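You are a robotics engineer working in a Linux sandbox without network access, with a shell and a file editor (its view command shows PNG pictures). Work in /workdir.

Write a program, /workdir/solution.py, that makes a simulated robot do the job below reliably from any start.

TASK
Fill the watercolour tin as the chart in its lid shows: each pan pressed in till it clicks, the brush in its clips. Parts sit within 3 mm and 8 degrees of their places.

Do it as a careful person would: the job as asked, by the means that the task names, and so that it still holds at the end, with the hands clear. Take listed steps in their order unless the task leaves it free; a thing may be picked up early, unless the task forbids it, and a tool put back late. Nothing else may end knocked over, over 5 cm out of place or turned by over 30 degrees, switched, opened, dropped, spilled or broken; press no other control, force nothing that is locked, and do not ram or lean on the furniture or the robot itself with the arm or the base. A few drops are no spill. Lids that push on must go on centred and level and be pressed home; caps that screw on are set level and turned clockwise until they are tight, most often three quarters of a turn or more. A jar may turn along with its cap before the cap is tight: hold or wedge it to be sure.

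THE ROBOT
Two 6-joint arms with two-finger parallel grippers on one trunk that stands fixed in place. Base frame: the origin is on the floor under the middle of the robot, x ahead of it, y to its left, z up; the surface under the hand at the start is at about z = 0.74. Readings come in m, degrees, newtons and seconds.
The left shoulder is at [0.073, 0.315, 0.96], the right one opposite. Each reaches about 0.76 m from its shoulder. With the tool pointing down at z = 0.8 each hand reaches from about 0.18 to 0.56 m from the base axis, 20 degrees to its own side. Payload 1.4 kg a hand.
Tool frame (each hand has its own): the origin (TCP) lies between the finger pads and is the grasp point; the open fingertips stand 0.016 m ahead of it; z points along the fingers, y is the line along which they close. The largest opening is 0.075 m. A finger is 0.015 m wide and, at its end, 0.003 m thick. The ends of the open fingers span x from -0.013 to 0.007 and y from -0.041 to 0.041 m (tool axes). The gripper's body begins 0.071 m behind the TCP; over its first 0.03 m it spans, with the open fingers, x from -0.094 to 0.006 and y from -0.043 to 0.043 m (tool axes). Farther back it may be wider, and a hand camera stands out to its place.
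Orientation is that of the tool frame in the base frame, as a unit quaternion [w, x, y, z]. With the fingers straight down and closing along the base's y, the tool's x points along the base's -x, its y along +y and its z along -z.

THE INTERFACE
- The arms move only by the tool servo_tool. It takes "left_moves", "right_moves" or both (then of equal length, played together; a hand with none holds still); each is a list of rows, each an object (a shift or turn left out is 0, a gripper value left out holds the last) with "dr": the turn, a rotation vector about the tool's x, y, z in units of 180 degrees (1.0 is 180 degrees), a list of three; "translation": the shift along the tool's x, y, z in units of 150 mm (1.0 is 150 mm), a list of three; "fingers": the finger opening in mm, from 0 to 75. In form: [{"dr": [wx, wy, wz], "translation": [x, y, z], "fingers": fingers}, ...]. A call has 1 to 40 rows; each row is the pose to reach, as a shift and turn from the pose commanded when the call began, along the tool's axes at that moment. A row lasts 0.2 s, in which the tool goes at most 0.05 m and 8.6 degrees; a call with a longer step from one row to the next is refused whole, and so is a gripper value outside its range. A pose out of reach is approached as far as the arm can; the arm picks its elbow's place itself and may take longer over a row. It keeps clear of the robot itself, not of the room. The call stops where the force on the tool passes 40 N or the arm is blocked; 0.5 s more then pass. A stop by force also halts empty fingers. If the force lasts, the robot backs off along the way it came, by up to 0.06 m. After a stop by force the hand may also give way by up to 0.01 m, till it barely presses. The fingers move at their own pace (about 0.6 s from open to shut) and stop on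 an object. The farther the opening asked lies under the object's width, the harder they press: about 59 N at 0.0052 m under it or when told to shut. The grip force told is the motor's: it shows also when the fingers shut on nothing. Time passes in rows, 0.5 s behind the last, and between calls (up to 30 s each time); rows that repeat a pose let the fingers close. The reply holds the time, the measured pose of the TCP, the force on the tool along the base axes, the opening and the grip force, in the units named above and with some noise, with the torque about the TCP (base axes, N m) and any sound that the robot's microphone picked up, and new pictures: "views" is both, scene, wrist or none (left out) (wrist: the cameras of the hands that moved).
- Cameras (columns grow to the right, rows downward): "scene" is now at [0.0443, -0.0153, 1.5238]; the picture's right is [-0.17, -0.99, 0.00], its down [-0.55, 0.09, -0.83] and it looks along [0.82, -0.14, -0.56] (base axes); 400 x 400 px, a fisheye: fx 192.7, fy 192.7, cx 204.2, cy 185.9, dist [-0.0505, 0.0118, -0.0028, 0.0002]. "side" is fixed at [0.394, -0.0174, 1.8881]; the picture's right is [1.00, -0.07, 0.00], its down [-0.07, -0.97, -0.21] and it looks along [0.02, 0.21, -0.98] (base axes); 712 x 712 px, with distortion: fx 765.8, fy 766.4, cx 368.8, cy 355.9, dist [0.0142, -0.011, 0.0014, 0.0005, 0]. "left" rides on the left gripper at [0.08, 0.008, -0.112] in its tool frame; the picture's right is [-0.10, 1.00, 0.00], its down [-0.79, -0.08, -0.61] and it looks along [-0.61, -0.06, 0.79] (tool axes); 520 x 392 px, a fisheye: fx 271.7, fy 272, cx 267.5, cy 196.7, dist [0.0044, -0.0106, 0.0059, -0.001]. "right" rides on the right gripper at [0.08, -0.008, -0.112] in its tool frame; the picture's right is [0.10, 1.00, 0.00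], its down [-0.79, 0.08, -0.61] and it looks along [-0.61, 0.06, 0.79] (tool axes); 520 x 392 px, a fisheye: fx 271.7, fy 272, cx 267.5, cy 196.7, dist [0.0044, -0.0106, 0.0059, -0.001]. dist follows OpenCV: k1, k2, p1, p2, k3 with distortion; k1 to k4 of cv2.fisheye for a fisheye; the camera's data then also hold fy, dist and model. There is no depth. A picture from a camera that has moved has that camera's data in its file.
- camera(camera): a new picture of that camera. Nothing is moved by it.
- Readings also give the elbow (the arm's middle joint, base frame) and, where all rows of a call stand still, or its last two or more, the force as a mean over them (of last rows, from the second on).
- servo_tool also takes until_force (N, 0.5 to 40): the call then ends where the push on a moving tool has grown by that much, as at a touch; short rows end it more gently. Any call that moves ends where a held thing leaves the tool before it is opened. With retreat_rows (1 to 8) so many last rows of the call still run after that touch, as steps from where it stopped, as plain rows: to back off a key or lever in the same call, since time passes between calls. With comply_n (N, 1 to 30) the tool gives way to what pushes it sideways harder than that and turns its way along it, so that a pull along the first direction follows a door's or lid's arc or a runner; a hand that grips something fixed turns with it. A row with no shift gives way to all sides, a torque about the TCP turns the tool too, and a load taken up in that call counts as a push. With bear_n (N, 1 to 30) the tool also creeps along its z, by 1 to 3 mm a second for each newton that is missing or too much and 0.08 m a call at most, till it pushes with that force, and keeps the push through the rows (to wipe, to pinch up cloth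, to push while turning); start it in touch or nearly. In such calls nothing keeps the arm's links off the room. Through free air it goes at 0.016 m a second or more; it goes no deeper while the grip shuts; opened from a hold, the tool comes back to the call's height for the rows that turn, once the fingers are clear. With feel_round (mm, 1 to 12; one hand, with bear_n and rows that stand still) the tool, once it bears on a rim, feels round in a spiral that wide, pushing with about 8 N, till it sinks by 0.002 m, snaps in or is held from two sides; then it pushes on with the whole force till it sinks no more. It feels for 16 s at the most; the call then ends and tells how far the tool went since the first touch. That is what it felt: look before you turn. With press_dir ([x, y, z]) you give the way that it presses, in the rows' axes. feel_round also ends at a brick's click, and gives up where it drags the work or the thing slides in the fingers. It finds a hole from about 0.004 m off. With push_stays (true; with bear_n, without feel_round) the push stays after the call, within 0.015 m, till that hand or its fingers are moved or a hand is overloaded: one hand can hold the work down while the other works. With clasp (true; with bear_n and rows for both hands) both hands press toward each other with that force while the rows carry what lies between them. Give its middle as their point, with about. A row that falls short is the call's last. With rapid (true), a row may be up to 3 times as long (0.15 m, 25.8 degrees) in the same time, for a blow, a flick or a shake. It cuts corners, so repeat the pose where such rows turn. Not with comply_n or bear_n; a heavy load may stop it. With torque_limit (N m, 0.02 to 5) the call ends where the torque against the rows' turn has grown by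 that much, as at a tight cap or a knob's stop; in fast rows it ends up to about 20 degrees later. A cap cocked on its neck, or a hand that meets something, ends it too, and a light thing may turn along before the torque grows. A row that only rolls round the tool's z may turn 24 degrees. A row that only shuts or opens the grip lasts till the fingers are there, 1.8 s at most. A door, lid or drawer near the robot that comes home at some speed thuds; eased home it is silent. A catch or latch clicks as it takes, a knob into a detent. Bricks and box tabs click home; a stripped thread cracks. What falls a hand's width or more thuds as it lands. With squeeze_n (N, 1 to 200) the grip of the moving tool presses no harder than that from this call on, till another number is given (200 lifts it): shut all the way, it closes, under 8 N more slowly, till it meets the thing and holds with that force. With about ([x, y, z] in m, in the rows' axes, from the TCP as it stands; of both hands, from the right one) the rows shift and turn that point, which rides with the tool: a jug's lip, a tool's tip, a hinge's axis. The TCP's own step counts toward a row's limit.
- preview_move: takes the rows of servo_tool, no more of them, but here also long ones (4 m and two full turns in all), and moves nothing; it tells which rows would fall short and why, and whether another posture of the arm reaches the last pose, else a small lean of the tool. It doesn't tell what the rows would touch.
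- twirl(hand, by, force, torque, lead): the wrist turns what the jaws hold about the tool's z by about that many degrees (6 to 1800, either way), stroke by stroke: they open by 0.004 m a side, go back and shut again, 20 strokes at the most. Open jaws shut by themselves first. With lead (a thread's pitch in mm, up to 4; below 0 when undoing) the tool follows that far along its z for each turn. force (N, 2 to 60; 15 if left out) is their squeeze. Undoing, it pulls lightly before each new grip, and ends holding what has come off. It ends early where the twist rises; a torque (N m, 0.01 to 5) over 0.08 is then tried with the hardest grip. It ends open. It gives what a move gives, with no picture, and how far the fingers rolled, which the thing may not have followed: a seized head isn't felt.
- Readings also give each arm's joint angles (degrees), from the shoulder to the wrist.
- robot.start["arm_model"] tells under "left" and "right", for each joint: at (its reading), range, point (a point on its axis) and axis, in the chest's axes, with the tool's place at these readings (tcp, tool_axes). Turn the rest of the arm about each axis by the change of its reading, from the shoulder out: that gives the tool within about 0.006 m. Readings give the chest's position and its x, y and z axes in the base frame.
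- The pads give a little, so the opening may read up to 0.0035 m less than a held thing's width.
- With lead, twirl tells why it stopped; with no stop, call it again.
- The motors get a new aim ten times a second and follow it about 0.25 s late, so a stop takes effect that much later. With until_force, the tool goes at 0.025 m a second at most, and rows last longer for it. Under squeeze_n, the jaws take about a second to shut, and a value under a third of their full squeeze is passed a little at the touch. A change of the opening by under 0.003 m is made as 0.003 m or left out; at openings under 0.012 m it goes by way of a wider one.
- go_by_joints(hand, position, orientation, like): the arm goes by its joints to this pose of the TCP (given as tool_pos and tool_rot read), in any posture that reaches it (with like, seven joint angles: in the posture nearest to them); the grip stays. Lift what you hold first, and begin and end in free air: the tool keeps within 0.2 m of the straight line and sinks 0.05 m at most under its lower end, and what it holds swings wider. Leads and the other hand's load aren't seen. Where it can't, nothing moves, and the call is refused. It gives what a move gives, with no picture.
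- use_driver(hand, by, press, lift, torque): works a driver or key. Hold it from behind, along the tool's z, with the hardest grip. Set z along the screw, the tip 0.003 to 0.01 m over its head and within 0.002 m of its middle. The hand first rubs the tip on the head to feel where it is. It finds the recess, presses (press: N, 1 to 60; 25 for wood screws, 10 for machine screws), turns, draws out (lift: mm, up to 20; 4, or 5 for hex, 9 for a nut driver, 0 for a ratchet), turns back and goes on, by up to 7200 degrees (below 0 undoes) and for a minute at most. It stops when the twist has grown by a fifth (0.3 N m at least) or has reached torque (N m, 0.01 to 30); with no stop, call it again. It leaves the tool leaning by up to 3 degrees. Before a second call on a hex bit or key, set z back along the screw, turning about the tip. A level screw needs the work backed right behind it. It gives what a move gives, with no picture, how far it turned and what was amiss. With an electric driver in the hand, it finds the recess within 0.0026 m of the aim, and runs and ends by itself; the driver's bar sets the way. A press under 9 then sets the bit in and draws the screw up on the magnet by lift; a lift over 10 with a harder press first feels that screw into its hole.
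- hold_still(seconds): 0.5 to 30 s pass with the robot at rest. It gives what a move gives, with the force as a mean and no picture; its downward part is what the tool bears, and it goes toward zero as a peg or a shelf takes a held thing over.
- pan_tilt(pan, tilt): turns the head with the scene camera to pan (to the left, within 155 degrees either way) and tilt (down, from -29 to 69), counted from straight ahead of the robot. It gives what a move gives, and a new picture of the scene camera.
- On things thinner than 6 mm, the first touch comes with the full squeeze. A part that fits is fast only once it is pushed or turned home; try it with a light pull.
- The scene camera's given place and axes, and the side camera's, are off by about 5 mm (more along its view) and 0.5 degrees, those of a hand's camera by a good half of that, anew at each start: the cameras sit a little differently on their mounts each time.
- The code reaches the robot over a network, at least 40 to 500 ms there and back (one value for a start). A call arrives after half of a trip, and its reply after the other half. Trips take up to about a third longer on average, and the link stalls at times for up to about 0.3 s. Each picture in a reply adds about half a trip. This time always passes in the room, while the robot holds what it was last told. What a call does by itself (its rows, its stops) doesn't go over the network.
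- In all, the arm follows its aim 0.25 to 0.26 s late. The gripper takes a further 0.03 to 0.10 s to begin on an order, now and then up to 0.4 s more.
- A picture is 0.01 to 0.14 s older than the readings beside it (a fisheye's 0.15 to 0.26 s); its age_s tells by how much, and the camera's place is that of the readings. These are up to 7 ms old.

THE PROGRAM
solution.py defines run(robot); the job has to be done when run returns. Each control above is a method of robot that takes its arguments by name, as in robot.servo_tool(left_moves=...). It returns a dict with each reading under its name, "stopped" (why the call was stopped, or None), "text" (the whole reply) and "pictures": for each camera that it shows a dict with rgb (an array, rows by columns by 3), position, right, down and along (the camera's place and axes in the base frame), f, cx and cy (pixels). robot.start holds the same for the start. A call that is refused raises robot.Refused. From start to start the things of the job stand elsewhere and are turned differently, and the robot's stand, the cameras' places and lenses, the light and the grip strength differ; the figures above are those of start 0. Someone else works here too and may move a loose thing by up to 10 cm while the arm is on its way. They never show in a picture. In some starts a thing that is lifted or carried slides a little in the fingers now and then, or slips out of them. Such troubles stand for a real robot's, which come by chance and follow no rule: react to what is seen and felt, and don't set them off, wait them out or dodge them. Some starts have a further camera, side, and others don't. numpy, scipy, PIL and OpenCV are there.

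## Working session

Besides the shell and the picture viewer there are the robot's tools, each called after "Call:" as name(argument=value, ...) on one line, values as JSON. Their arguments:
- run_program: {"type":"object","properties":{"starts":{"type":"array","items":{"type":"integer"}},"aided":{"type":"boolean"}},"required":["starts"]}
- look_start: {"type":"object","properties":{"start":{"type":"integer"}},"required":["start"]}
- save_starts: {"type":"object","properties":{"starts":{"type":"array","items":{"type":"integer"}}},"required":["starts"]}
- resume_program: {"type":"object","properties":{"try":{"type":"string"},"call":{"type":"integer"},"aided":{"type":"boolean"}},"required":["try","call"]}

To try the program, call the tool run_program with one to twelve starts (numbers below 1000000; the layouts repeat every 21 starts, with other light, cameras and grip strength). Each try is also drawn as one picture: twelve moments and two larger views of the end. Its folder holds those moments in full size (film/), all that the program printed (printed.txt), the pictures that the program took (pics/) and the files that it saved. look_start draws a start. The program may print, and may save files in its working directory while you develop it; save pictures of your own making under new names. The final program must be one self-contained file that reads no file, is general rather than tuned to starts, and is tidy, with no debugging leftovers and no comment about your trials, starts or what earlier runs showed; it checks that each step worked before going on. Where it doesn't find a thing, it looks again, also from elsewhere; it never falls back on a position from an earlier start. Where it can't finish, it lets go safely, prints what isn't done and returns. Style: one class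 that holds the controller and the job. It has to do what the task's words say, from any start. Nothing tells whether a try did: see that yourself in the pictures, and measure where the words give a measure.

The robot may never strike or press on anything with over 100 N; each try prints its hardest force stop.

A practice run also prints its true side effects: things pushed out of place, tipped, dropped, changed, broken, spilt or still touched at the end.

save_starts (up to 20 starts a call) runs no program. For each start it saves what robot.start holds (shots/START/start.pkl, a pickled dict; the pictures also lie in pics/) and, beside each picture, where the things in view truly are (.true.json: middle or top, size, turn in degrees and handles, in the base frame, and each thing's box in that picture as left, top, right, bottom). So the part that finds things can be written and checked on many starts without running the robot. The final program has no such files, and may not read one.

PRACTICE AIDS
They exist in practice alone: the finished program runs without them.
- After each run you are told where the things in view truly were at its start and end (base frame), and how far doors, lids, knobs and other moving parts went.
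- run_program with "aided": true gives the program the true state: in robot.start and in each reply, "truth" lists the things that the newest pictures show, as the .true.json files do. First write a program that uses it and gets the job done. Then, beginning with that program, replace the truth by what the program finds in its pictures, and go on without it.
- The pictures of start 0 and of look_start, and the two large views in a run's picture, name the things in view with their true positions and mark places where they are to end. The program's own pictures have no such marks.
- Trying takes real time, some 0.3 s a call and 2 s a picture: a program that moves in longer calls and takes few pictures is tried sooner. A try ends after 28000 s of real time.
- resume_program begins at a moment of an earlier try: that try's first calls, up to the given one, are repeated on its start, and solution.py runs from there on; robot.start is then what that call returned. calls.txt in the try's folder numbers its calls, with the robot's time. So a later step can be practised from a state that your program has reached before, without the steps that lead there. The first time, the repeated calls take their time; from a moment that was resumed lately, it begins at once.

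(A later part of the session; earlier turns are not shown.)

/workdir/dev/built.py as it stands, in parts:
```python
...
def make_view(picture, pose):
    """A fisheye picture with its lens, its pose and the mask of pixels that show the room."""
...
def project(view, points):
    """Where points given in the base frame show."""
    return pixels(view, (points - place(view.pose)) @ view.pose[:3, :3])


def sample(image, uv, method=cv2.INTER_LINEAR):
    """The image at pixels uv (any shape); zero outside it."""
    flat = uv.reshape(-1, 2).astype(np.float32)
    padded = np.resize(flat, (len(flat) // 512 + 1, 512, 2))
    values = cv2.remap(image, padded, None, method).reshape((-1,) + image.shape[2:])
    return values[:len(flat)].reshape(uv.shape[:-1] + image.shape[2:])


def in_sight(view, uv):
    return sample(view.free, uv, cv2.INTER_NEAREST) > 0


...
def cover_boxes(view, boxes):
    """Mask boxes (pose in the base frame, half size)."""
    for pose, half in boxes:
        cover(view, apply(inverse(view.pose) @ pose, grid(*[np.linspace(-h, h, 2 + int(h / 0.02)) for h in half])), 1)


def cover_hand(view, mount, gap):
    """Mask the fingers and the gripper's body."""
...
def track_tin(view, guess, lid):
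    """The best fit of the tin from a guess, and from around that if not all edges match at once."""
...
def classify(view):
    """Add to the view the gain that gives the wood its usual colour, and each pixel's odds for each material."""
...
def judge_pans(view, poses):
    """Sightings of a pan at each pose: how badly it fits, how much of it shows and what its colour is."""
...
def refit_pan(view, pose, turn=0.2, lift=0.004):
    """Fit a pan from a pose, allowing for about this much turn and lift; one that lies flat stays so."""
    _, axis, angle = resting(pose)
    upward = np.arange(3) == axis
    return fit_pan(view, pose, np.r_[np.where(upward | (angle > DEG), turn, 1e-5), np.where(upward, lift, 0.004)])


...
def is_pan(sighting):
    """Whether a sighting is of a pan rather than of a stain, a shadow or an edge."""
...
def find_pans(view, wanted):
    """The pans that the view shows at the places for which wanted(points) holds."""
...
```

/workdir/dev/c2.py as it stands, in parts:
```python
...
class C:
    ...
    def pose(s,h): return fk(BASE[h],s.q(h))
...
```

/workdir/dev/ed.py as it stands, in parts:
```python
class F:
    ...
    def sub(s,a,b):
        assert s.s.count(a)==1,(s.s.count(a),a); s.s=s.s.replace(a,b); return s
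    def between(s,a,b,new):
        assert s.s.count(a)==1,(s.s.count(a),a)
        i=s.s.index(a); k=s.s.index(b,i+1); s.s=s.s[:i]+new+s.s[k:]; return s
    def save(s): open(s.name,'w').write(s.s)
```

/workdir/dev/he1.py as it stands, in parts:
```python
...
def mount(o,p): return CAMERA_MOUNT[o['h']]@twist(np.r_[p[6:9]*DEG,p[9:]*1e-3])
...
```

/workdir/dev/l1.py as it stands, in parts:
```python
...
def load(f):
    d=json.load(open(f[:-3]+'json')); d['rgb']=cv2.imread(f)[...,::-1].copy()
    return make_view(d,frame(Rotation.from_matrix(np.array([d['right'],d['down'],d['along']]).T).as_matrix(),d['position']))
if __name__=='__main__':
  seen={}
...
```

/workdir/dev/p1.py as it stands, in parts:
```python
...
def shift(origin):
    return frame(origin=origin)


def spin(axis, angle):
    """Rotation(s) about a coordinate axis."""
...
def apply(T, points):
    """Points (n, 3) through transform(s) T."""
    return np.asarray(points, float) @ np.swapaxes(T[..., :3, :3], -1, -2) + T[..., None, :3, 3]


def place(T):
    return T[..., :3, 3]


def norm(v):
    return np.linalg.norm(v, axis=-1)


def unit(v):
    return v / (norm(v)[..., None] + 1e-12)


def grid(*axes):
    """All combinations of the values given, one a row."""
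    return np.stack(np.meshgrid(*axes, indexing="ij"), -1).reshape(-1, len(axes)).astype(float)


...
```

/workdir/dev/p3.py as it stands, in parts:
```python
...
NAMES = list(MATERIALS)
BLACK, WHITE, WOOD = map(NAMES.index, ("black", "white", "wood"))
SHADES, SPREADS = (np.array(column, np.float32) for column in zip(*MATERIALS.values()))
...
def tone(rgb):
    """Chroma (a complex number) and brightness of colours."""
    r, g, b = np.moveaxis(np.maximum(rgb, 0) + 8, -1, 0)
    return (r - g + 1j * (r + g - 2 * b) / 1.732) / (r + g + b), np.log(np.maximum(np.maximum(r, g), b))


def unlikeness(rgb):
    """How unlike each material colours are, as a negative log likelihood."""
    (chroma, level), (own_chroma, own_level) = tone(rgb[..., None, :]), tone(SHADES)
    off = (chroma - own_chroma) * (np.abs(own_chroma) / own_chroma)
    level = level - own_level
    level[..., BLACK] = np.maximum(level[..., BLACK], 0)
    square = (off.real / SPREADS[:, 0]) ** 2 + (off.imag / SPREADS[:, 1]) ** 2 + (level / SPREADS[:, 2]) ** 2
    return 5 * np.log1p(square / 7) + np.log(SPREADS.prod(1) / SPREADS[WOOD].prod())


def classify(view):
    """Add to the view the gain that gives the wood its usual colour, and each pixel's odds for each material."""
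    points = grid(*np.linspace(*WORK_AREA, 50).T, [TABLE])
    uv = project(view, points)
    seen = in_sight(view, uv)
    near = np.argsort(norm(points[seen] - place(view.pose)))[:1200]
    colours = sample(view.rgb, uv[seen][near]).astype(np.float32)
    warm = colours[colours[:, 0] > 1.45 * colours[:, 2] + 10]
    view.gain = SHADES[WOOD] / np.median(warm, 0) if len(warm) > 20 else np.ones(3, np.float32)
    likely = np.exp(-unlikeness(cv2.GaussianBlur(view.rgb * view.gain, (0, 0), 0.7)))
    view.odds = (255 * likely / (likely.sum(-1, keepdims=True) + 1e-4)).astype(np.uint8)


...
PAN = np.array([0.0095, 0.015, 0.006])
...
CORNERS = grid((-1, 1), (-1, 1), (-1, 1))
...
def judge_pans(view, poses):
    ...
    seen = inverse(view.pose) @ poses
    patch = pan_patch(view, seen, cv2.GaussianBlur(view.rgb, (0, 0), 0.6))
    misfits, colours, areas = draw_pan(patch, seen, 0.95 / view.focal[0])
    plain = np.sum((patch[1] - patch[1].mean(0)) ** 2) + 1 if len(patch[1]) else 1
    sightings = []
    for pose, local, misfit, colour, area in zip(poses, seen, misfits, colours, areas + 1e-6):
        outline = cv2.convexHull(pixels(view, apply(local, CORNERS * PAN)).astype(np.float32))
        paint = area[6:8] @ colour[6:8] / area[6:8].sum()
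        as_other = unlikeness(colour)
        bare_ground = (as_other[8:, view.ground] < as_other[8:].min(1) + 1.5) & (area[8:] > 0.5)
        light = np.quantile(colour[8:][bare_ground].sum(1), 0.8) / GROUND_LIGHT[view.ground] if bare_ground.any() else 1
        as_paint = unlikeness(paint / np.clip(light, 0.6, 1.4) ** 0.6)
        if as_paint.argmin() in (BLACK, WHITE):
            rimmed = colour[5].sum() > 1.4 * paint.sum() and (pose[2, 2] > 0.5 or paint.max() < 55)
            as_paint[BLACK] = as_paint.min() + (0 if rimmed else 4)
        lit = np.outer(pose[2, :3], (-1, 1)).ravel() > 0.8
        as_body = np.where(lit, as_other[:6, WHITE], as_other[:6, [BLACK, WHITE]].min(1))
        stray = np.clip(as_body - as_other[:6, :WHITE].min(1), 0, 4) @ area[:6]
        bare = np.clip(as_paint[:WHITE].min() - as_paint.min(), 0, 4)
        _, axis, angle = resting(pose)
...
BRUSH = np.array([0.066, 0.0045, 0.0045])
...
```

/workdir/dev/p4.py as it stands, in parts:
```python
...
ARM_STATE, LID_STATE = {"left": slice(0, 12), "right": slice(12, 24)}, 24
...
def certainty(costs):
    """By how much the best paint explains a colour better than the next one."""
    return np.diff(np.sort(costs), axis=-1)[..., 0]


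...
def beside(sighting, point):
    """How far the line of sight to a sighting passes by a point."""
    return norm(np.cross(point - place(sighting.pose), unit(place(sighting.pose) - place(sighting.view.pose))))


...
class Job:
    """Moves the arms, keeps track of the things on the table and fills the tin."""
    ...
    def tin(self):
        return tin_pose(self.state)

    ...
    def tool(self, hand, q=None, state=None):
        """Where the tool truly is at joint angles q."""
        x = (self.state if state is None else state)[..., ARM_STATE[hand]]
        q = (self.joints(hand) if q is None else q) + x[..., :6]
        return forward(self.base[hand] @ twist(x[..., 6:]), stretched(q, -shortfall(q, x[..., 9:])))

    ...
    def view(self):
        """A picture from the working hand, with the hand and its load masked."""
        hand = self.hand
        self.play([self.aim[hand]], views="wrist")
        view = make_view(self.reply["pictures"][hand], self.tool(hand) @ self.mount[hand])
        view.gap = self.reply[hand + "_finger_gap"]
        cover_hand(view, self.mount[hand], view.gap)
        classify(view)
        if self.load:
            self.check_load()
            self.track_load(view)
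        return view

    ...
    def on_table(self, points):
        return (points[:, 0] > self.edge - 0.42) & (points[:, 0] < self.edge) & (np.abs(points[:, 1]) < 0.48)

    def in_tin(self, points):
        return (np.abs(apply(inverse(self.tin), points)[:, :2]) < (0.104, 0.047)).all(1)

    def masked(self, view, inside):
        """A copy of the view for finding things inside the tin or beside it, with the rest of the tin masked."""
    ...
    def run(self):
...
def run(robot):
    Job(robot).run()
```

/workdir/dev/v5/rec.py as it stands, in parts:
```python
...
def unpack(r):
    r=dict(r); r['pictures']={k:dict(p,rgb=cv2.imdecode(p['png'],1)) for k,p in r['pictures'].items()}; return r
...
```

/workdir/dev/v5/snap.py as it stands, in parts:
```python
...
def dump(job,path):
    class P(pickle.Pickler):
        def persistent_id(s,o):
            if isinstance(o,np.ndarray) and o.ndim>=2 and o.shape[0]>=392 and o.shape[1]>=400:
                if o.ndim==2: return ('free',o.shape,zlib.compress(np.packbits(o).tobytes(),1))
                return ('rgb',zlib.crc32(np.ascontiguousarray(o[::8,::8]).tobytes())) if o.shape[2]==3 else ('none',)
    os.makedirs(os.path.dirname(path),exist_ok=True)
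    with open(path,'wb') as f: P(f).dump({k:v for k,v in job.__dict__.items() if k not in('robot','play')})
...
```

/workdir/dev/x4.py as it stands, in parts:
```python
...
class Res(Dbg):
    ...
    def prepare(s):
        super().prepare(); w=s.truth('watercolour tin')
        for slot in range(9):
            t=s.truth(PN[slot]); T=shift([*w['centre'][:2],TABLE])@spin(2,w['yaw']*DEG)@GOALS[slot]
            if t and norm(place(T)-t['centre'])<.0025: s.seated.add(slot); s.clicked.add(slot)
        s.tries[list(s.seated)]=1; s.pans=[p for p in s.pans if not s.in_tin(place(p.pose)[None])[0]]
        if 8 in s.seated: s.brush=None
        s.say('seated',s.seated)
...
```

```bash
cd /workdir/runs; for r in 042_*; do echo $r; grep -E "edge|brush|failed" $r/dbg.txt | cut -c1-260; done; ls -d */log.pkl | wc -l; ls -d */st | cut -d/ -f1 | tr '\n' ' '; cat ../dev/col2.py | head -40
```

```text
042_start1003
 48 edge 0.636 tin [511.7 134.   15.8] chart [0 1 2 3 4 5 6 7] 16.34738196562209 cpu 18
 48 pur3:5(502,-37) bro2:8(567,-144) bro1:0(568,-34) pin3:21(516,-96) gre3:24(524,351) yel2:0(583,374) tur3:18(524,250) yel2:16(433,361) blu3:24(448,265) bla2:13(473,374) brush [ 423.7 -120.2  762.2]
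 49 Not in place: yellow pan, orange pan, red pan, purple pan, blue pan, green pan, brown pan, black pan, brush
042_start106
 71 edge 0.699 tin [519.9 -96.4  22.8] chart [9 0 2 3 4 5 1 7] 4.680833242817226 cpu 47
 71 pur4:30(585,-301) bro4:12(537,-205) yel1:0(678,-29) pin4:8(570,-250) red5:24(484,63) pur1:7(577,-307) gre4:32(575,217) tur3:22(574,98) yel3:24(502,222) blu3:23(481,129) bla2:15(455,232) brush [ 476.7 -269.5  761.8]
 72 Not in place: turquoise pan, yellow pan, red pan, purple pan, blue pan, green pan, orange pan, black pan, brush
042_start15
 48 edge 0.645 tin [ 510.4   40.9 -178.2] chart [0 1 2 3 4 5 6 7] 15.066169450844722 cpu 25
 48 pur4:32(465,-100) bro2:10(550,-154) pin3:20(516,-85) yel3:0(576,-111) yel3:24(563,348) bla1:2(627,143) tur4:32(538,251) red3:24(489,304) blu2:16(406,232) gre2:16(508,357) bla3:20(464,351) brush [ 424.8 -114.8  761.8]
 49 Not in place: yellow pan, orange pan, red pan, purple pan, blue pan, green pan, brown pan, black pan, brush
042_start227
 48 edge 0.660 tin [422.2  -8.7  27.6] chart [0 1 2 3 4 5 6 7] 14.277063932902571 cpu 24
 48 ora3:13(520,-164) bro4:21(519,-240) pin3:22(522,-200) pur3:24(482,-286) yel4:32(550,257) red3:24(556,209) gre4:30(469,149) tur3:23(527,151) blu2:16(407,117) bla2:14(424,248) brush [ 425.4 -220.4  762. ]
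 49 Not in place: yellow pan, orange pan, red pan, purple pan, blue pan, green pan, brown pan, black pan, brush
042_start238
 68 edge 0.693 tin [524.9  75.5  10.4] chart [0 1 2 3 4 5 6 7] 6.845632673328878 cpu 29
 68 ora4:16(529,-225) pur4:19(627,-221) bro3:15(550,-93) pin2:13(574,-149) blu4:29(562,257) gre4:32(621,254) bla3:24(526,203) tur2:11(583,197) yel1:8(454,311) red2:16(524,336) brush [ 478.4 -169.6  761.9]
 69 Not in place: yellow pan, orange pan, red pan, purple pan, blue pan, green pan, brown pan, black pan, brush
042_start245
 52 edge 0.585 tin [ 423.4 -119.9  -87.7] chart [0 1 2 3 4 5 6 7] 31.42190249096977 cpu 33
 52 blu3:24(444,37) bla4:17(392,54) tur4:28(485,62) pin4:6(467,-302) ora3:4(508,-259) pur3:24(409,-275) bro2:9(417,-377) red3:20(448,147) gre3:24(496,182) yel3:22(369,144) bla1:1(448,27) brush [ 374.8 -320.6  761.7]
 53 Not in place: yellow pan, orange pan, red pan, purple pan, blue pan, green pan, brown pan, black pan, brush
042_start258
 53 edge 0.651 tin [427.8 116.7 -12. ] chart [0 1 2 3 4 5 6 7] 12.789371274497237 cpu 24
 53 pur4:32(474,-160) bro4:15(467,-64) pin3:20(518,-100) ora1:3(535,-204) red4:14(569,297) tur4:29(531,258) bla2:16(433,334) yel1:8(409,372) blu2:11(444,263) gre1:8(470,218) brush [ 423.  -119.3  761.9]
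 54 Not in place: yellow pan, orange pan, red pan, purple pan, blue pan, green pan, brown pan, black pan, brush
78
026_start21 026_start26 026_start27 026_start28 028_start21 028_start22 028_start26 028_start28 030_start23 030_start25 030_start26 030_start31 030_start32 030_start34 030_start36 032_start12 032_start14 032_start16 032_start17 032_start18 032_start19 032_start20 032_start6 032_start8 032_start9 034_start47 034_start49 034_start55 034_start57 034_start58 034_start62 034_start64 034_start65 034_start66 034_start67 034_start70 034_start76 038_start104 042_start1003 042_start106 042_start15 042_start227 042_start238 042_start245 042_start258 from data import *
O=pickle.load(open('dev/col1.pkl','rb'))
W=np.array([o['wood'] for o in O]); print('wood',np.percentile(W,[2,50,98],axis=0),np.percentile(W/W[:,1:2],[2,50,98],axis=0))
WOOD=np.array([1.62,1,.42])*.36
names=sorted({o['nm'] for o in O}); im=np.full((760,1520,3),128,np.uint8)
def feat(c):
    c=np.maximum(c,1e-3)**(1/2.2); s=c.sum(-1); return (c[...,0]-c[...,1])/s,(c[...,0]+c[...,1]-2*c[...,2])/s/1.73,np.log(c.max(-1))
def dot(c,col,r=3):
    a,b,l=feat(c); cv2.circle(im,(int(330+700*a),int(380-700*b)),r,col,-1); cv2.circle(im,(int(1140+np.arctan2(b,a)*115),int(200-350*l)),r,col,-1)
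for o in O:
    n=WOOD/o['wood']; 
    for s in o['sides']: dot(s*n,(255,255,255),1)
    dot(o['ring']*n,(200,160,100),1)
for nm in names:
    C=np.array([o['paint']*WOOD/o['wood'] for o in O if o['nm']==nm]); m=np.median(C,0); print(nm,len(C),np.round(255*np.clip(m,0,9)**(1/2.2)),'dark',np.round(255*np.clip(np.percentile(C,15,axis=0),0,9)**(1/2.2)))
    for c in C: dot(c,tuple((255*np.clip(m,0,1)**(1/2.2)).tolist()))
cv2.imwrite('dev/m1.png',im[...,::-1])
```

```bash
cd /workdir/dev; cat > l2.py <<'E'
# dataset: chart patches and pan colours from aided logs
import glob,sys,pickle,rec,os
from p4 import *
from multiprocessing import Pool
PN=[n+' pan' for n in 'gamboge cadmium crimson mauve cobalt viridian umber lampblack rose turquoise'.split()]
class R: pass
def one(run):
    try: L=rec.load(run)
    except Exception: return [],[]
    if not any('state' in e[3] and len(e[3]['state'])==28 for e in L[:20]): return [],[]
    r=R(); r.start=L[0][2]; j=Job(r); T={}; charts=[]; pans=[]
    cal=[e[3] for e in L if e[3].get('tag')=='prep' and 'state' in e[3]]
    if not cal: return [],[]
    for n,e in enumerate(L):
        if 'refused' in e[2]: continue
        T.update({t['name']:t for t in e[2].get('truth',[])})
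        h=e[3].get('hand')
        if h not in e[2]['pictures'] or 'watercolour tin' not in T: continue
        x=cal[-1] if e[3]['tag']=='prep' else e[3]
        j.reply=rec.unpack(e[2]); j.aim=e[3]['qc']; j.state=x['state']; j.mount=x['mount']
        v=make_view(j.reply['pictures'][h],j.tool(h)@j.mount[h]); cover_hand(v,j.mount[h],j.reply[h+'_finger_gap'])
        if place(v.pose)[2]<.93: continue
        classify(v); tin=j.tin
        fit=track_tin(v,tin,j.state[LID_STATE]) if e[3]['tag']=='prep' else None
        if fit and fit.good and unit(place(v.pose)-place(tin@CARD))@(tin@CARD)[:3,2]>.3:
            spots = grid((-0.004, 0, 0.004), (-0.003, 0, 0.003), [0])
            uv = project(v, apply((fit.pose@SQUARES)[:, None] @ shift([(0, 0, 0), (0, -0.0235, 0)]), spots))
            patch, white = np.median(sample(v.rgb, uv), 2).swapaxes(0, 1)
            charts.append(dict(run=run.split('/')[-1],n=n,hand=h,gain=v.gain,patch=patch,white=white,ok=in_sight(v,uv).all((1,2))))
        cover_boxes(v,j.boxes); names={t['name'] for t in e[2].get('truth',[])}
        for k,nm in enumerate(PN):
            t=T.get(nm)
            if nm not in names or t['tilt']>30 or t['centre'][2]>.757 or j.in_tin(np.array([t['centre']]))[0]: continue
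            P=shift(t['centre'])@spin(2,t['yaw']*DEG); d=norm(place(P)-place(v.pose))
            if d>.32 or (place(v.pose)[2]-.76)/d<.6: continue
            if not in_sight(v,project(v,apply(P,CORNERS*PAN*1.3))).all(): continue
            if t['tilt']>5: continue
            P=refit_pan(v,P,lift=.0003)
            if norm(place(P)-t['centre'])>.007: continue
            c=np.median(sample(v.rgb,project(v,apply(P,grid(np.linspace(-.005,.005,4),np.linspace(-.01,.01,6),[.006])))),0)
            a=np.arange(24)*15*DEG; uv=project(v,place(P)+np.stack([.026*np.cos(a),.026*np.sin(a),0*a-.006],1)); ring=sample(v.rgb,uv)[in_sight(v,uv)]
            s=judge_pans(v,P[None])[0]
            pans.append(dict(run=run.split('/')[-1],n=n,hand=h,k=k,gain=v.gain,c=c,ring=ring,colour=s.colour,ispan=is_pan(s),alone=s.alone,straight=s.straight,misfit=s.misfit,pose=P,vpose=v.pose))
    return charts,pans
if __name__=='__main__':
    runs=[os.path.dirname(f) for f in sorted(glob.glob('/workdir/runs/*/log.pkl')) if f.split('/')[3]>='026']
    with Pool(2) as p: out=p.map(one,runs,1)
    C=sum((o[0] for o in out),[]); P=sum((o[1] for o in out),[]); print(len(C),len(P)); pickle.dump((C,P),open('l2.pkl','wb'))
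E
time OPENBLAS_NUM_THREADS=1 python l2.py
```

```text
multiprocessing.pool.RemoteTraceback: 
"""
Traceback (most recent call last):
  File "/workdir/dev/l2.py", line 42, in one
    s=judge_pans(v,P[None])[0]
      ~~~~~~~~~~^^^^^^^^^^^
  File "/workdir/dev/p3.py", line 221, in judge_pans
    bare_ground = (as_other[8:, view.ground] < as_other[8:].min(1) + 1.5) & (area[8:] > 0.5)
                                ^^^^^^^^^^^
AttributeError: 'types.SimpleNamespace' object has no attribute 'ground'
"""

The above exception was the direct cause of the following exception:

Traceback (most recent call last):
  File "/workdir/dev/l2.py", line 47, in <module>
    with Pool(2) as p: out=p.map(one,runs,1)
                           ~~~~~^^^^^^^^^^^^
AttributeError: 'types.SimpleNamespace' object has no attribute 'ground'

real	0m16.843s
user	0m27.485s
sys	0m3.156s
```

```bash
cd /workdir/dev; sed -i 's/classify(v); tin=j.tin/classify(v); tin=j.tin; v.ground=WOOD/' l2.py; time OPENBLAS_NUM_THREADS=1 python l2.py
cat > l3.py <<'E'
import pickle,numpy as np,cv2
np.set_printoptions(suppress=True,linewidth=250,precision=2)
C,P=pickle.load(open('l2.pkl','rb'))
C=[c for c in C if c['ok'].all()]; C.sort(key=lambda c:c['patch'][5,1]); print(len(C))
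for c in C[::12]+C[-8:]: print(c['run'][9:].rjust(4),c['hand'][0],c['gain'],' '.join('%3d,%3d,%3d'%tuple(p) for p in list(c['patch'])+[c['white'][4]]).replace(',  ',', ').replace('  ',' '))
E
python l3.py
```

```text
354 1482
97
  47 l [1.35 1.52 1.66] 159,109, 6 151, 60, 11 119, 20, 15 59, 27, 57 26, 35, 69 27, 62, 24 70, 33, 15 27, 21, 16 107, 87, 65
  20 l [1.38 1.55 1.69] 141, 97, 3 138, 54, 7 112, 17, 12 60, 25, 60 26, 40, 85 28, 76, 29 88, 42, 17 27, 21, 15 116, 96, 75
  15 l [0.84 0.87 0.84] 213,156, 16 203, 88, 23 165, 34, 28 85, 43, 87 41, 56,109 41, 91, 41 99, 54, 30 42, 36, 32 153,134,106
  55 r [1.29 1.4  1.48] 209,163, 12 204, 95, 23 168, 31, 27 87, 42, 99 37, 59,126 42,105, 47 107, 58, 29 40, 34, 25 168,152,125
   9 r [0.98 0.98 0.95] 211,171, 22 215,109, 34 190, 36, 32 102, 50,126 44, 68,154 43,122, 54 125, 68, 36 42, 37, 33 178,171,154
  64 r [0.84 0.93 1.01] 254,254, 94 254,163, 71 255, 54, 51 139, 68,161 64, 89,191 61,146, 69 156, 83, 48 60, 47, 43 244,222,195
1003 r [1.03 1.09 1.14] 242,235,116 241,155, 81 237, 64, 56 146, 77,165 73,101,203 74,169, 79 169, 97, 53 65, 56, 47 236,226,204
 238 r [0.95 0.97 0.96] 253,254,209 254,218,163 253,111,107 187,106,222 101,141,251 99,219,118 218,138, 88 97, 90, 84 251,251,246
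 106 r [0.8  0.79 0.74] 255,255,255 255,255,212 255,159,160 231,139,254 130,175,253 120,255,155 254,171,108 117,109,105 254,254,254
  58 r [0.79 0.83 0.82] 254,255,222 255,241,162 254,104,100 210,110,243 104,148,253 102,239,121 242,141, 82 98, 88, 80 255,255,255
 106 r [1.03 1.04 1.  ] 254,254,234 254,240,183 254,126,127 202,109,250 105,150,251 101,241,133 237,151, 92 103, 95, 92 254,255,254
 106 r [0.8  0.79 0.72] 254,255,244 255,248,190 254,131,132 206,115,255 109,155,254 98,242,130 238,147, 87 99, 93, 88 255,255,255
  58 r [0.8  0.84 0.84] 255,255,242 255,255,185 255,123,118 218,121,251 113,155,254 110,244,127 250,147, 88 100, 89, 82 255,255,255
 238 l [0.9  0.94 0.96] 254,254,235 255,247,184 255,128,124 214,122,250 118,159,254 114,246,133 248,155, 97 112,100, 91 254,255,255
 106 r [0.95 0.98 0.93] 254,254,254 255,255,204 255,147,148 223,126,255 117,168,255 103,254,141 254,158, 91 105, 97, 94 254,254,254
 106 r [0.88 0.89 0.85] 254,254,254 255,255,205 254,144,145 224,125,254 121,170,254 109,254,146 253,166, 98 111,102, 98 254,255,255
 106 r [0.8  0.79 0.74] 255,255,255 255,255,212 255,159,160 231,139,254 130,175,253 120,255,155 254,171,108 117,109,105 254,254,254
real	2m23.011s
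user	4m16.698s
sys	0m16.990s
```

```bash
cd /workdir/dev; cat > l3.py <<'E'
import pickle,numpy as np,cv2
from p4 import NAMES
np.set_printoptions(suppress=True,linewidth=250,precision=2)
C,P=pickle.load(open('l2.pkl','rb'))
for p in P: p['w']=np.median(p['ring'],0); p['m']=np.min(np.delete(p['colour'],p['k']))-p['colour'][p['k']]
for lo,hi in ((0,110),(110,150),(150,185),(185,205),(205,225),(225,256)):
    Q=[p for p in P if lo<=p['w'][1]<hi]; print(lo,hi,len(Q),'ispan %.2f'%np.mean([p['ispan'] for p in Q]),'wrong',[(NAMES[p['k']][:3],NAMES[p['colour'].argmin()][:3],round(float(p['m']),1),p['run'][9:]) for p in Q if p['m']<-.5],'margin',[round(float(np.median([p['m'] for p in Q if p['k']==k] or [-9])),1) for k in range(10)])
for k in (1,6,0,8,2):
  print(NAMES[k])
  Q=sorted([p for p in P if p['k']==k],key=lambda p:p['w'][1])
  for p in Q[5:-9:25]+Q[-9:]: print(' ',p['run'][9:].rjust(4),p['hand'][0],p['gain'],p['w'].astype(int),p['c'].astype(int),'%.1f'%p['m'],int(p['ispan']),'%.2f'%p['alone'])
E
python l3.py
```

```text
0 110 570 ispan 1.00 wrong [] margin [8.0, 5.1, 8.0, 8.0, 8.0, 8.0, 5.3, 6.6, 7.0, 8.0]
110 150 698 ispan 1.00 wrong [] margin [8.0, 4.9, 8.0, 8.0, 8.0, 8.0, 5.1, 6.2, 7.1, 8.0]
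150 185 179 ispan 1.00 wrong [] margin [7.5, 3.1, 8.0, 8.0, 8.0, 8.0, 5.0, 6.5, 6.1, 8.0]
185 205 27 ispan 1.00 wrong [] margin [-9.0, 1.2, -9.0, 7.9, -9.0, -9.0, 4.4, 5.7, 0.7, 7.4]
205 225 8 ispan 0.88 wrong [] margin [-9.0, 0.0, -9.0, 7.1, -9.0, -9.0, 4.1, -9.0, -0.0, -9.0]
225 256 0 ispan nan wrong [] margin [-9.0, -9.0, -9.0, -9.0, -9.0, -9.0, -9.0, -9.0, -9.0, -9.0]
orange
     8 r [1.18 1.31 1.42] [143 101  60] [213  96  29] 5.4 1 1.00
    67 r [1.11 1.16 1.21] [153 115  73] [238 114  39] 5.2 1 1.00
    70 r [1.1  1.13 1.15] [171 135  88] [235 123  52] 4.7 1 1.00
    62 r [0.95 0.96 0.98] [195 157 104] [252 135  53] 4.9 1 1.00
     9 r [0.96 0.94 0.9 ] [200 162 112] [228 167 111] 0.4 1 1.00
     9 r [0.93 0.91 0.87] [204 164 113] [235 173 115] 0.5 1 1.00
    18 r [0.96 0.96 0.96] [200 164 110] [255 144  48] 5.2 1 1.00
     9 r [0.88 0.87 0.84] [211 169 116] [247 172 103] 2.3 1 1.00
   245 r [0.91 0.95 0.95] [221 172 115] [242 155  89] 0.6 1 0.94
     9 r [0.84 0.8  0.76] [220 174 118] [248 179 111] 1.9 1 0.86
   245 r [0.92 0.97 1.01] [239 186 127] [255 171 103] 0.2 1 1.00
   245 r [0.91 0.97 0.97] [242 187 124] [255 168  89] 2.1 1 1.00
   106 r [0.84 0.84 0.79] [253 211 153] [255 200 130] 0.0 0 0.82
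brown
    47 r [1.42 1.58 1.77] [128  91  54] [108  62  38] 6.0 1 1.00
    12 r [1.14 1.24 1.38] [157 114  67] [133  77  46] 5.8 1 1.00
    67 r [1.16 1.22 1.29] [162 125  80] [135  80  50] 5.9 1 1.00
   258 r [1.04 1.05 1.06] [176 138  88] [137  78  43] 4.6 1 1.00
    64 r [0.9  1.   1.09] [215 156  96] [176 103  65] 5.0 1 1.00
     9 r [0.88 0.86 0.82] [222 183 129] [173 103  59] 4.6 1 1.00
     9 r [0.88 0.87 0.84] [230 189 131] [184 110  64] 4.7 1 1.00
     9 r [0.84 0.8  0.76] [231 190 135] [184 111  64] 4.2 1 1.00
   245 r [0.79 0.81 0.81] [246 191 131] [199 113  65] 5.4 1 0.91
   245 r [0.91 0.97 0.97] [248 194 133] [209 132  91] 3.9 1 0.80
   106 r [0.8  0.79 0.72] [243 195 137] [206 135  98] 5.6 1 1.00
   106 r [1.   1.03 1.  ] [246 200 142] [211 142 105] 4.2 1 1.00
   106 r [0.95 0.98 0.93] [253 207 146] [210 126  80] 3.6 1 0.79
   106 r [0.88 0.89 0.85] [253 212 147] [210 126  78] 4.5 1 0.91
yellow
    58 l [1.24 1.44 1.57] [111  71  38] [173 115  14] 8.0 1 1.00
    16 l [1.01 1.05 1.07] [131  92  55] [218 164  35] 8.0 1 1.00
    19 r [1.06 1.12 1.15] [146 111  71] [229 177  33] 8.0 1 0.91
   245 l [1.19 1.25 1.24] [158 121  82] [204 176  74] 7.4 1 1.00
    55 l [1.11 1.2  1.3 ] [183 137  84] [249 189  29] 8.0 1 1.00
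    64 l [0.96 1.07 1.16] [211 151  93] [254 216  80] 6.9 1 1.00
    62 l [1.01 1.01 1.  ] [201 160 110] [248 216  64] 8.0 1 1.00
    64 l [0.88 0.98 1.06] [228 164 102] [254 234  88] 4.7 1 1.00
     9 l [0.88 0.89 0.87] [211 166 112] [249 229  89] 7.6 1 1.00
     9 l [0.87 0.88 0.86] [212 168 116] [254 233  92] 7.4 1 1.00
    62 l [0.95 0.96 0.93] [210 168 114] [254 225  74] 8.0 1 1.00
   104 r [0.9  0.9  0.82] [211 170 126] [254 230  85] 8.0 1 1.00
   104 r [0.88 0.88 0.82] [214 173 130] [255 233  85] 8.0 1 1.00
     9 l [0.84 0.86 0.84] [227 181 126] [255 248 106] 5.4 1 1.00
pink
    20 r [1.25 1.37 1.44] [128  92  57] [188  97 110] 6.3 1 1.00
     6 r [1.22 1.36 1.37] [156 111  70] [226 113 138] 7.1 1 1.00
    67 r [1.11 1.17 1.21] [155 117  73] [228 120 140] 6.7 1 1.00
    62 r [1.12 1.14 1.2 ] [158 124  77] [238 142 158] 7.1 1 1.00
     8 r [1.19 1.3  1.4 ] [179 132  78] [248 135 148] 7.1 1 1.00
    18 r [1.06 1.06 1.07] [181 144  95] [246 143 169] 7.2 1 1.00
    64 r [0.92 1.01 1.1 ] [212 153  93] [255 166 178] 5.5 1 1.00
    66 r [1.04 1.06 1.06] [209 162 106] [255 167 194] 6.5 1 1.00
    66 r [0.86 0.88 0.89] [229 180 119] [255 178 209] 4.1 1 1.00
   106 r [0.96 0.96 0.92] [234 190 134] [255 210 239] 2.3 1 1.00
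   245 r [0.91 0.97 0.97] [246 190 125] [255 201 228] -0.1 1 0.79
   106 r [0.84 0.84 0.79] [239 191 133] [255 214 246] 1.4 1 0.86
    58 r [0.78 0.77 0.75] [251 192 127] [255 211 233] 3.7 1 1.00
   106 r [1.03 1.04 1.  ] [244 198 142] [255 224 251] 0.1 1 1.00
    58 r [0.78 0.76 0.78] [253 200 129] [255 203 230] 1.3 1 0.75
   106 r [0.98 0.99 0.94] [248 204 142] [255 221 253] 0.2 1 1.00
   106 r [0.88 0.89 0.85] [253 221 158] [255 238 255] -0.1 1 0.82
   106 r [0.95 0.98 0.93] [253 222 158] [255 240 254] 0.0 1 0.90
red
    17 l [1.38 1.54 1.74] [128  90  55] [152  36  30] 8.0 1 1.00
    55 l [1.13 1.25 1.37] [152 107  62] [190  46  39] 8.0 1 1.00
   245 l [1.24 1.3  1.32] [156 120  80] [193  78  74] 8.0 1 1.00
    62 l [0.95 0.96 0.96] [191 147  92] [224  56  51] 8.0 1 1.00
    15 l [0.95 0.99 1.02] [198 148  92] [242  59  53] 8.0 1 1.00
    62 l [1.03 1.04 1.03] [191 151 100] [216  49  46] 8.0 1 1.00
    64 l [0.94 1.05 1.14] [211 153  94] [229  51  43] 8.0 1 1.00
    15 l [0.99 1.04 1.1 ] [202 153  95] [251  63  57] 8.0 1 1.00
    64 l [0.9  1.01 1.09] [216 155  97] [239  53  44] 8.0 1 1.00
    64 r [0.96 1.06 1.16] [212 156  97] [236  62  53] 8.0 1 1.00
    16 r [1.02 0.99 0.95] [191 158 113] [213  50  48] 8.0 1 0.76
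    16 r [1.   0.97 0.93] [192 159 114] [214  51  49] 8.0 1 0.82
    62 l [0.95 0.96 0.96] [207 165 109] [231  54  49] 8.0 1 1.00
numpy/_core/fromnumeric.py:3860: RuntimeWarning: Mean of empty slice.
  return _methods._mean(a, axis=axis, dtype=dtype,
numpy/_core/_methods.py:144: RuntimeWarning: invalid value encountered in scalar divide
  ret = ret.dtype.type(ret / rcount)
```

```bash
cd /workdir/dev; cat > l4.py <<'E'
# detection benchmark on survey views: python l4.py make | python l4.py [tag]
import glob,sys,pickle,rec,os,time
from p4 import *
from multiprocessing import Pool
PN=[n+' pan' for n in 'gamboge cadmium crimson mauve cobalt viridian umber lampblack rose turquoise'.split()]
class R: pass
def make(run):
    L=rec.load(run); r=R(); r.start=L[0][2]; j=Job(r); T={}; out=[]
    P=[(n,e) for n,e in enumerate(L) if e[3].get('tag')=='prep' and 'state' in e[3]]; x=P[-1][1][3]
    for n,e in P: T.update({t['name']:t for t in e[2].get('truth',[])})
    edge=float(open(run+'/dbg.txt').read().split('edge ')[1].split()[0])
    for n,e in P[14:]:
        h=e[3]['hand']
        if h not in e[2]['pictures']: continue
        j.reply=e[2]; j.aim=e[3]['qc']; j.state=x['state']; j.mount=x['mount']
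        out.append(dict(run=run.split('/')[-1],n=n,pic=e[2]['pictures'][h],pose=j.tool(h)@j.mount[h],mount=j.mount[h],gap=e[2][h+'_finger_gap'],state=x['state'],T=T,edge=edge,start=r.start if not out else None))
    return out
def view_of(d):
    v=make_view(dict(d['pic'],rgb=cv2.imdecode(d['pic']['png'],1)),d['pose']); cover_hand(v,d['mount'],d['gap']); classify(v); return v
def one(d):
    r=R(); r.start={'chest position':[0,0,.96]}; j=Job(r); j.state=d['state']; j.edge=d['edge']; T=d['T']
    v=j.masked(view_of(d),False); b=T['travel brush']; cover_boxes(v,[(shift(b['centre'])@spin(2,b['yaw']*DEG),BRUSH)])
    S=find_pans(v,lambda p:j.on_table(p)&~j.in_tin(p)); res=[]; used=set()
    for k,nm in enumerate(PN):
        if nm not in T: continue
        t=T[nm]; c=np.array(t['centre']); m=[i for i,s in enumerate(S) if beside(s,c)<.012]; used|=set(m)
        if norm(c-place(v.pose))>.33 or not in_sight(v,project(v,c+CORNERS*.011)).all(): continue
        a=np.arange(24)*15*DEG; ring=np.median(sample(v.rgb,project(v,c+np.stack([.026*np.cos(a),.026*np.sin(a),0*a-.006],1))),0)
        s=S[m[0]] if m else None
        res.append((d['run'],d['n'],k,t['tilt'],ring[1],s is not None,s and np.delete(s.colour,k).min()-s.colour[k],s and abs(np.degrees(np.arccos(np.clip(s.pose[2,2],-1,1)))-t['tilt'])))
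    return res,[(d['run'],d['n'],NAMES[s.colour.argmin()][:3],round(float(certainty(s.colour)),1),place(s.pose).round(3).tolist()) for i,s in enumerate(S) if i not in used]
if __name__=='__main__':
  if sys.argv[1]=='make':
    runs=sorted(glob.glob('/workdir/runs/042_*'))+['/workdir/runs/'+r for r in '034_start58 034_start66 034_start64 034_start47 032_start9 032_start20 032_start17 030_start25 034_start70'.split()]
    D=sum(map(make,runs),[]); print(len(D)); pickle.dump(D,open('l4.pkl','wb'))
  else:
    D=pickle.load(open('l4.pkl','rb')); t=time.time()
    with Pool(2) as p: O=p.map(one,D,4)
    pickle.dump(O,open('l4_%s.pkl'%sys.argv[1],'wb')); A=sum((o[0] for o in O),[]); F=sum((o[1] for o in O),[])
    print('%.0fs false %d, coloured %d'%(time.time()-t,len(F),sum(f[3]>2.5 for f in F)),[f[0][9:]+':%d%s'%f[1:3] for f in F if f[3]>2.5])
    for lo,hi in ((0,130),(130,175),(175,200),(200,256)):
        Q=[a for a in A if lo<=a[4]<hi]
        print(lo,hi,'found %d/%d'%(sum(a[5] for a in Q),len(Q)),'badtilt',sum(a[5] and a[7]>12 for a in Q),'wrong',[(a[0][9:],a[1],NAMES[a[2]][:3],round(float(a[6]),1)) for a in Q if a[5] and a[6]<-.7],' '.join('%s %d/%d %.1f'%(NAMES[k][:3],sum(a[5] for a in Q if a[2]==k),sum(a[2]==k for a in Q),np.mean([a[6] for a in Q if a[2]==k and a[5]] or [0])) for k in (0,1,6,7,8) if any(a[2]==k for a in Q)))
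E
export OPENBLAS_NUM_THREADS=1; python l4.py make; python l4.py base
```

```text
301
175s false 8, coloured 4 ['66:63bla', '66:65yel', '25:52bla', '25:60bla']
0 130 found 286/316 badtilt 13 wrong [] yel 32/32 7.7 ora 15/15 4.1 bro 12/13 5.0 bla 33/33 6.9 pin 13/13 7.0
130 175 found 171/185 badtilt 4 wrong [('58', 20, 'ora', -1.1)] yel 5/5 7.3 ora 17/30 2.5 bro 33/34 5.0 bla 4/4 6.3 pin 43/43 5.7
175 200 found 30/33 badtilt 1 wrong [('58', 16, 'ora', -1.0)] yel 1/1 5.4 ora 2/3 0.7 bro 9/11 4.8 bla 3/3 6.0 pin 7/7 1.7
200 256 found 12/14 badtilt 2 wrong [] ora 0/2 0.0 bro 2/2 4.0 pin 4/4 0.1
```

```bash
cd /workdir/dev; cat > l5.py <<'E'
from l4 import *
D=pickle.load(open('l4.pkl','rb')); O=pickle.load(open('l4_%s.pkl'%sys.argv[1],'rb')); ims=[]
for d,o in zip(D,O):
    for a in o[0]:
        if (not a[5] and (len(sys.argv)<3 or a[2]==1)) or (a[5] and a[2]==1 and a[6]<1 and len(sys.argv)>2):
            v=view_of(d); u=project(v,np.array(d['T'][PN[a[2]]]['centre'])); im=cv2.getRectSubPix(v.rgb,(64,64),tuple(u.tolist()))
            im=cv2.resize(im[...,::-1],(160,160),interpolation=cv2.INTER_CUBIC); cv2.putText(im,'%s:%d %s t%d %s'%(a[0][9:],a[1],NAMES[a[2]][:3],a[3],'F' if a[5] else ''),(2,12),0,.42,(255,0,255),1); ims.append(im)
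print(len(ims)); ims=ims[:56]
while len(ims)%8: ims.append(ims[0]*0)
cv2.imwrite('m1.png',np.vstack([np.hstack(ims[i:i+8]) for i in range(0,len(ims),8)]))
E
python l5.py base o
```

```text
22
```

View /workdir/dev/m1.png

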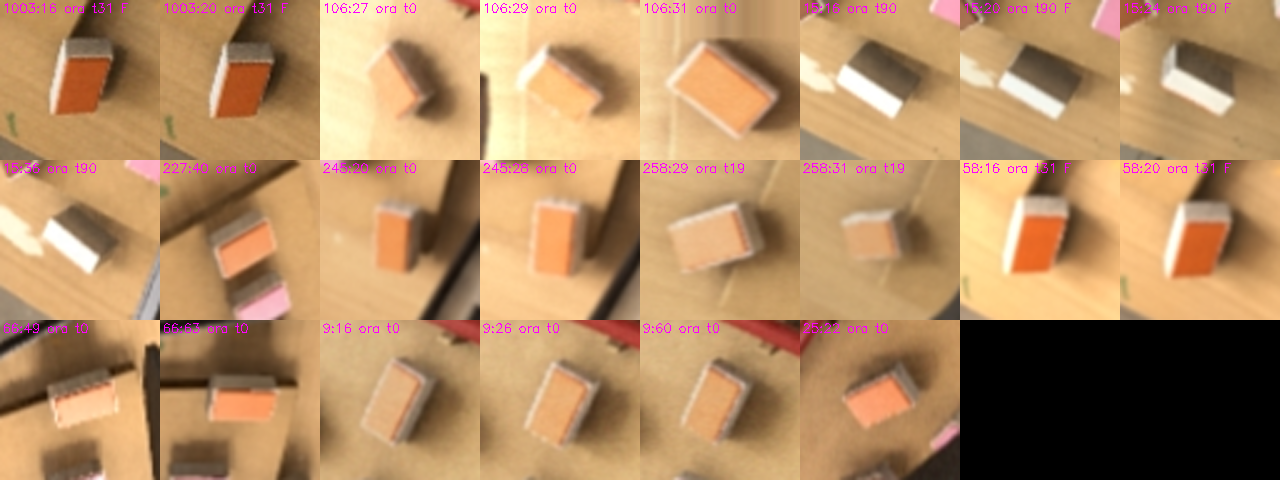

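```bash
cd /workdir/dev; cp p3.py v6/p3_before_clip.py; python - <<'E'
from ed import F
f=F('p3.py')
f.between('def unlikeness(rgb):','def classify(view):','''def unlikeness(rgb, limit=np.inf, shades=SHADES):
    """How unlike each material colours are, as a negative log likelihood. Red at the camera's limit may be more."""
    rgb = rgb[..., None, :]
    if (rgb[..., 0] > limit).any():
        rgb = np.maximum(rgb, (rgb[..., :1] > limit) * rgb[..., 1:2] * (shades / shades[:, 1:2] * np.float32([1, 0, 0])))
    (chroma, level), (own_chroma, own_level) = tone(rgb), tone(shades)
    off, level = (chroma - own_chroma) * np.exp(-1j * np.angle(own_chroma)), level - own_level
    level[..., BLACK] = np.maximum(level[..., BLACK], 0)
    square = (off.real / SPREADS[:, 0]) ** 2 + (off.imag / SPREADS[:, 1]) ** 2 + (level / SPREADS[:, 2]) ** 2
    return 5 * np.log1p(square / 7) + np.log(SPREADS.prod(1) / SPREADS[WOOD].prod())


''')
f.sub('''    likely = np.exp(-unlikeness(cv2.GaussianBlur(view.rgb * view.gain, (0, 0), 0.7)))''','''    view.limit = 248 * view.gain[0]
    likely = np.exp(-unlikeness(cv2.GaussianBlur(view.rgb * view.gain, (0, 0), 0.7), view.limit))''')
f.sub('as_other = unlikeness(colour)','as_other = unlikeness(colour, view.limit)')
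f.sub('''        as_paint = unlikeness(paint / np.clip(light, 0.6, 1.4) ** 0.6)''','''        light = np.clip(light, 0.6, 1.4) ** 0.6
        as_paint = unlikeness(paint / light, view.limit / light)''')
f.save()
E
cat > l6.py <<'E'
import pickle,numpy as np,collections
from p4 import *
np.set_printoptions(suppress=True,linewidth=250,precision=1)
C,P=pickle.load(open('l2.pkl','rb'))
def old(c):
    patch,white=c['patch']*c['gain'],c['white']*c['gain']
    costs = unlikeness(patch * (225 / white.mean(1, keepdims=True).clip(110, 280)))[:, :WHITE]
    return np.minimum(costs - costs.min(1, keepdims=True), 8)*c['ok'][:,None]
def new(a,b,prior=0):
  def f(c):
    g=c['gain']; out=[]
    for light in np.geomspace(0.35,2.6,14):
        s=SHADES*light/g; s=np.minimum(s+a*np.maximum(s.max(1,keepdims=True)-b,0),255)
        k=unlikeness(c['patch']*g,shades=s*g)[:,:WHITE]*c['ok'][:,None]
        w=np.minimum(light/g*215,255)
        out.append((k[linear_sum_assignment(k)].sum()+prior*(np.log(w.mean()/c['white'].mean(1).clip(1))**2*c['ok']).sum(),k,light))
    _,costs,c['light']=min(out,key=lambda o:o[0])
    return np.minimum(costs - costs.min(1, keepdims=True), 8)
  return f
def ev(f,name):
    R=collections.defaultdict(lambda:np.zeros((8,10))); bad=0; tot=0
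    for c in C:
        k=f(c); R[c['run']]+=k; m=np.array([np.delete(k[i],i).min()-k[i,i] for i in range(8)])[c['ok']]; bad+=(m<-1).sum(); tot+=len(m)
    M={r:np.array([np.delete(k[i],i).min()-k[i,i] for i in range(8)]) for r,k in R.items()}
    print(name,'bad',bad,tot,[(r[9:],int(M[r].argmin()),round(float(M[r].min()),1)) for r in sorted(M,key=lambda r:M[r].min())[:6]],flush=True); return M
ev(old,'old')
for a,b in ((0,400),(.3,350),(.45,400),(.45,330),(.6,400),(.3,255),(.8,450)):
  for pr in (0,10): M=ev(new(a,b,pr),(a,b,pr))
E
python l6.py
```

```text
old bad 40 1932 [('106', 6, -22.3), ('58', 1, -5.8), ('238', 0, -1.9), ('19', 6, 5.6), ('66', 6, 7.7), ('67', 6, 8.1)]
(0, 400, 0) bad 28 1932 [('106', 0, -39.5), ('238', 0, -13.8), ('58', 0, -3.9), ('67', 6, 14.3), ('227', 1, 16.2), ('18', 1, 18.4)]
(0, 400, 10) bad 26 1932 [('106', 0, -39.5), ('238', 0, -13.8), ('58', 0, -3.9), ('67', 6, 13.1), ('9', 6, 14.1), ('19', 6, 15.3)]
(0.3, 350, 0) bad 29 1932 [('106', 0, -24.2), ('238', 0, -11.3), ('58', 0, 5.1), ('258', 1, 13.8), ('67', 6, 14.3), ('227', 1, 16.2)]
(0.3, 350, 10) bad 28 1932 [('106', 0, -24.2), ('238', 0, -11.3), ('58', 0, 5.1), ('67', 6, 13.1), ('9', 6, 14.1), ('19', 6, 15.3)]
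(0.45, 400, 0) bad 29 1932 [('106', 0, -22.9), ('238', 0, -11.2), ('58', 0, 3.8), ('258', 1, 13.8), ('67', 6, 14.3), ('227', 1, 16.2)]
(0.45, 400, 10) bad 27 1932 [('106', 0, -22.9), ('238', 0, -11.2), ('58', 0, 3.8), ('67', 6, 13.1), ('9', 6, 14.1), ('19', 6, 15.3)]
(0.45, 330, 0) bad 23 1932 [('106', 0, -19.2), ('238', 0, -9.8), ('58', 0, 4.0), ('67', 6, 14.3), ('227', 1, 16.2), ('18', 1, 18.4)]
(0.45, 330, 10) bad 22 1932 [('106', 0, -19.2), ('238', 0, -9.8), ('58', 0, 4.0), ('67', 6, 13.1), ('9', 6, 14.1), ('19', 6, 15.3)]
(0.6, 400, 0) bad 28 1932 [('106', 0, -19.0), ('238', 0, -9.8), ('58', 0, 7.9), ('258', 1, 13.8), ('67', 6, 14.3), ('227', 1, 16.2)]
(0.6, 400, 10) bad 26 1932 [('106', 0, -19.0), ('238', 0, -9.8), ('58', 0, 7.9), ('67', 6, 13.1), ('9', 6, 14.1), ('19', 6, 15.3)]
(0.3, 255, 0) bad 24 1932 [('106', 0, -20.4), ('238', 0, -11.2), ('58', 0, 8.8), ('67', 6, 14.3), ('227', 1, 14.6), ('1003', 1, 16.1)]
(0.3, 255, 10) bad 23 1932 [('106', 0, -20.4), ('238', 0, -11.2), ('58', 0, 8.8), ('67', 6, 13.1), ('9', 6, 14.1), ('19', 6, 15.3)]
(0.8, 450, 0) bad 27 1932 [('106', 0, -22.5), ('238', 0, -10.8), ('58', 0, 3.2), ('258', 1, 13.5), ('67', 6, 14.3), ('227', 1, 16.2)]
(0.8, 450, 10) bad 25 1932 [('106', 0, -22.5), ('238', 0, -10.8), ('58', 0, 3.2), ('67', 6, 13.1), ('9', 6, 14.1), ('19', 6, 15.3)]
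```

```bash
cd /workdir/dev; export OPENBLAS_NUM_THREADS=1; python l4.py clip
```

```text
185s false 5, coloured 3 ['66:63bla', '25:52bla', '25:60bla']
0 130 found 286/316 badtilt 13 wrong [] yel 32/32 7.7 ora 15/15 4.1 bro 12/13 5.0 bla 33/33 6.9 pin 13/13 7.0
130 175 found 172/185 badtilt 4 wrong [('15', 16, 'ora', -6.7), ('58', 20, 'ora', -1.1)] yel 5/5 6.6 ora 18/30 2.0 bro 33/34 5.0 bla 4/4 6.3 pin 43/43 6.2
175 200 found 29/33 badtilt 1 wrong [('58', 16, 'ora', -1.0)] yel 0/1 0.0 ora 2/3 1.4 bro 9/11 4.8 bla 3/3 6.0 pin 7/7 5.2
200 256 found 11/14 badtilt 1 wrong [] ora 0/2 0.0 bro 1/2 4.6 pin 4/4 3.5
```

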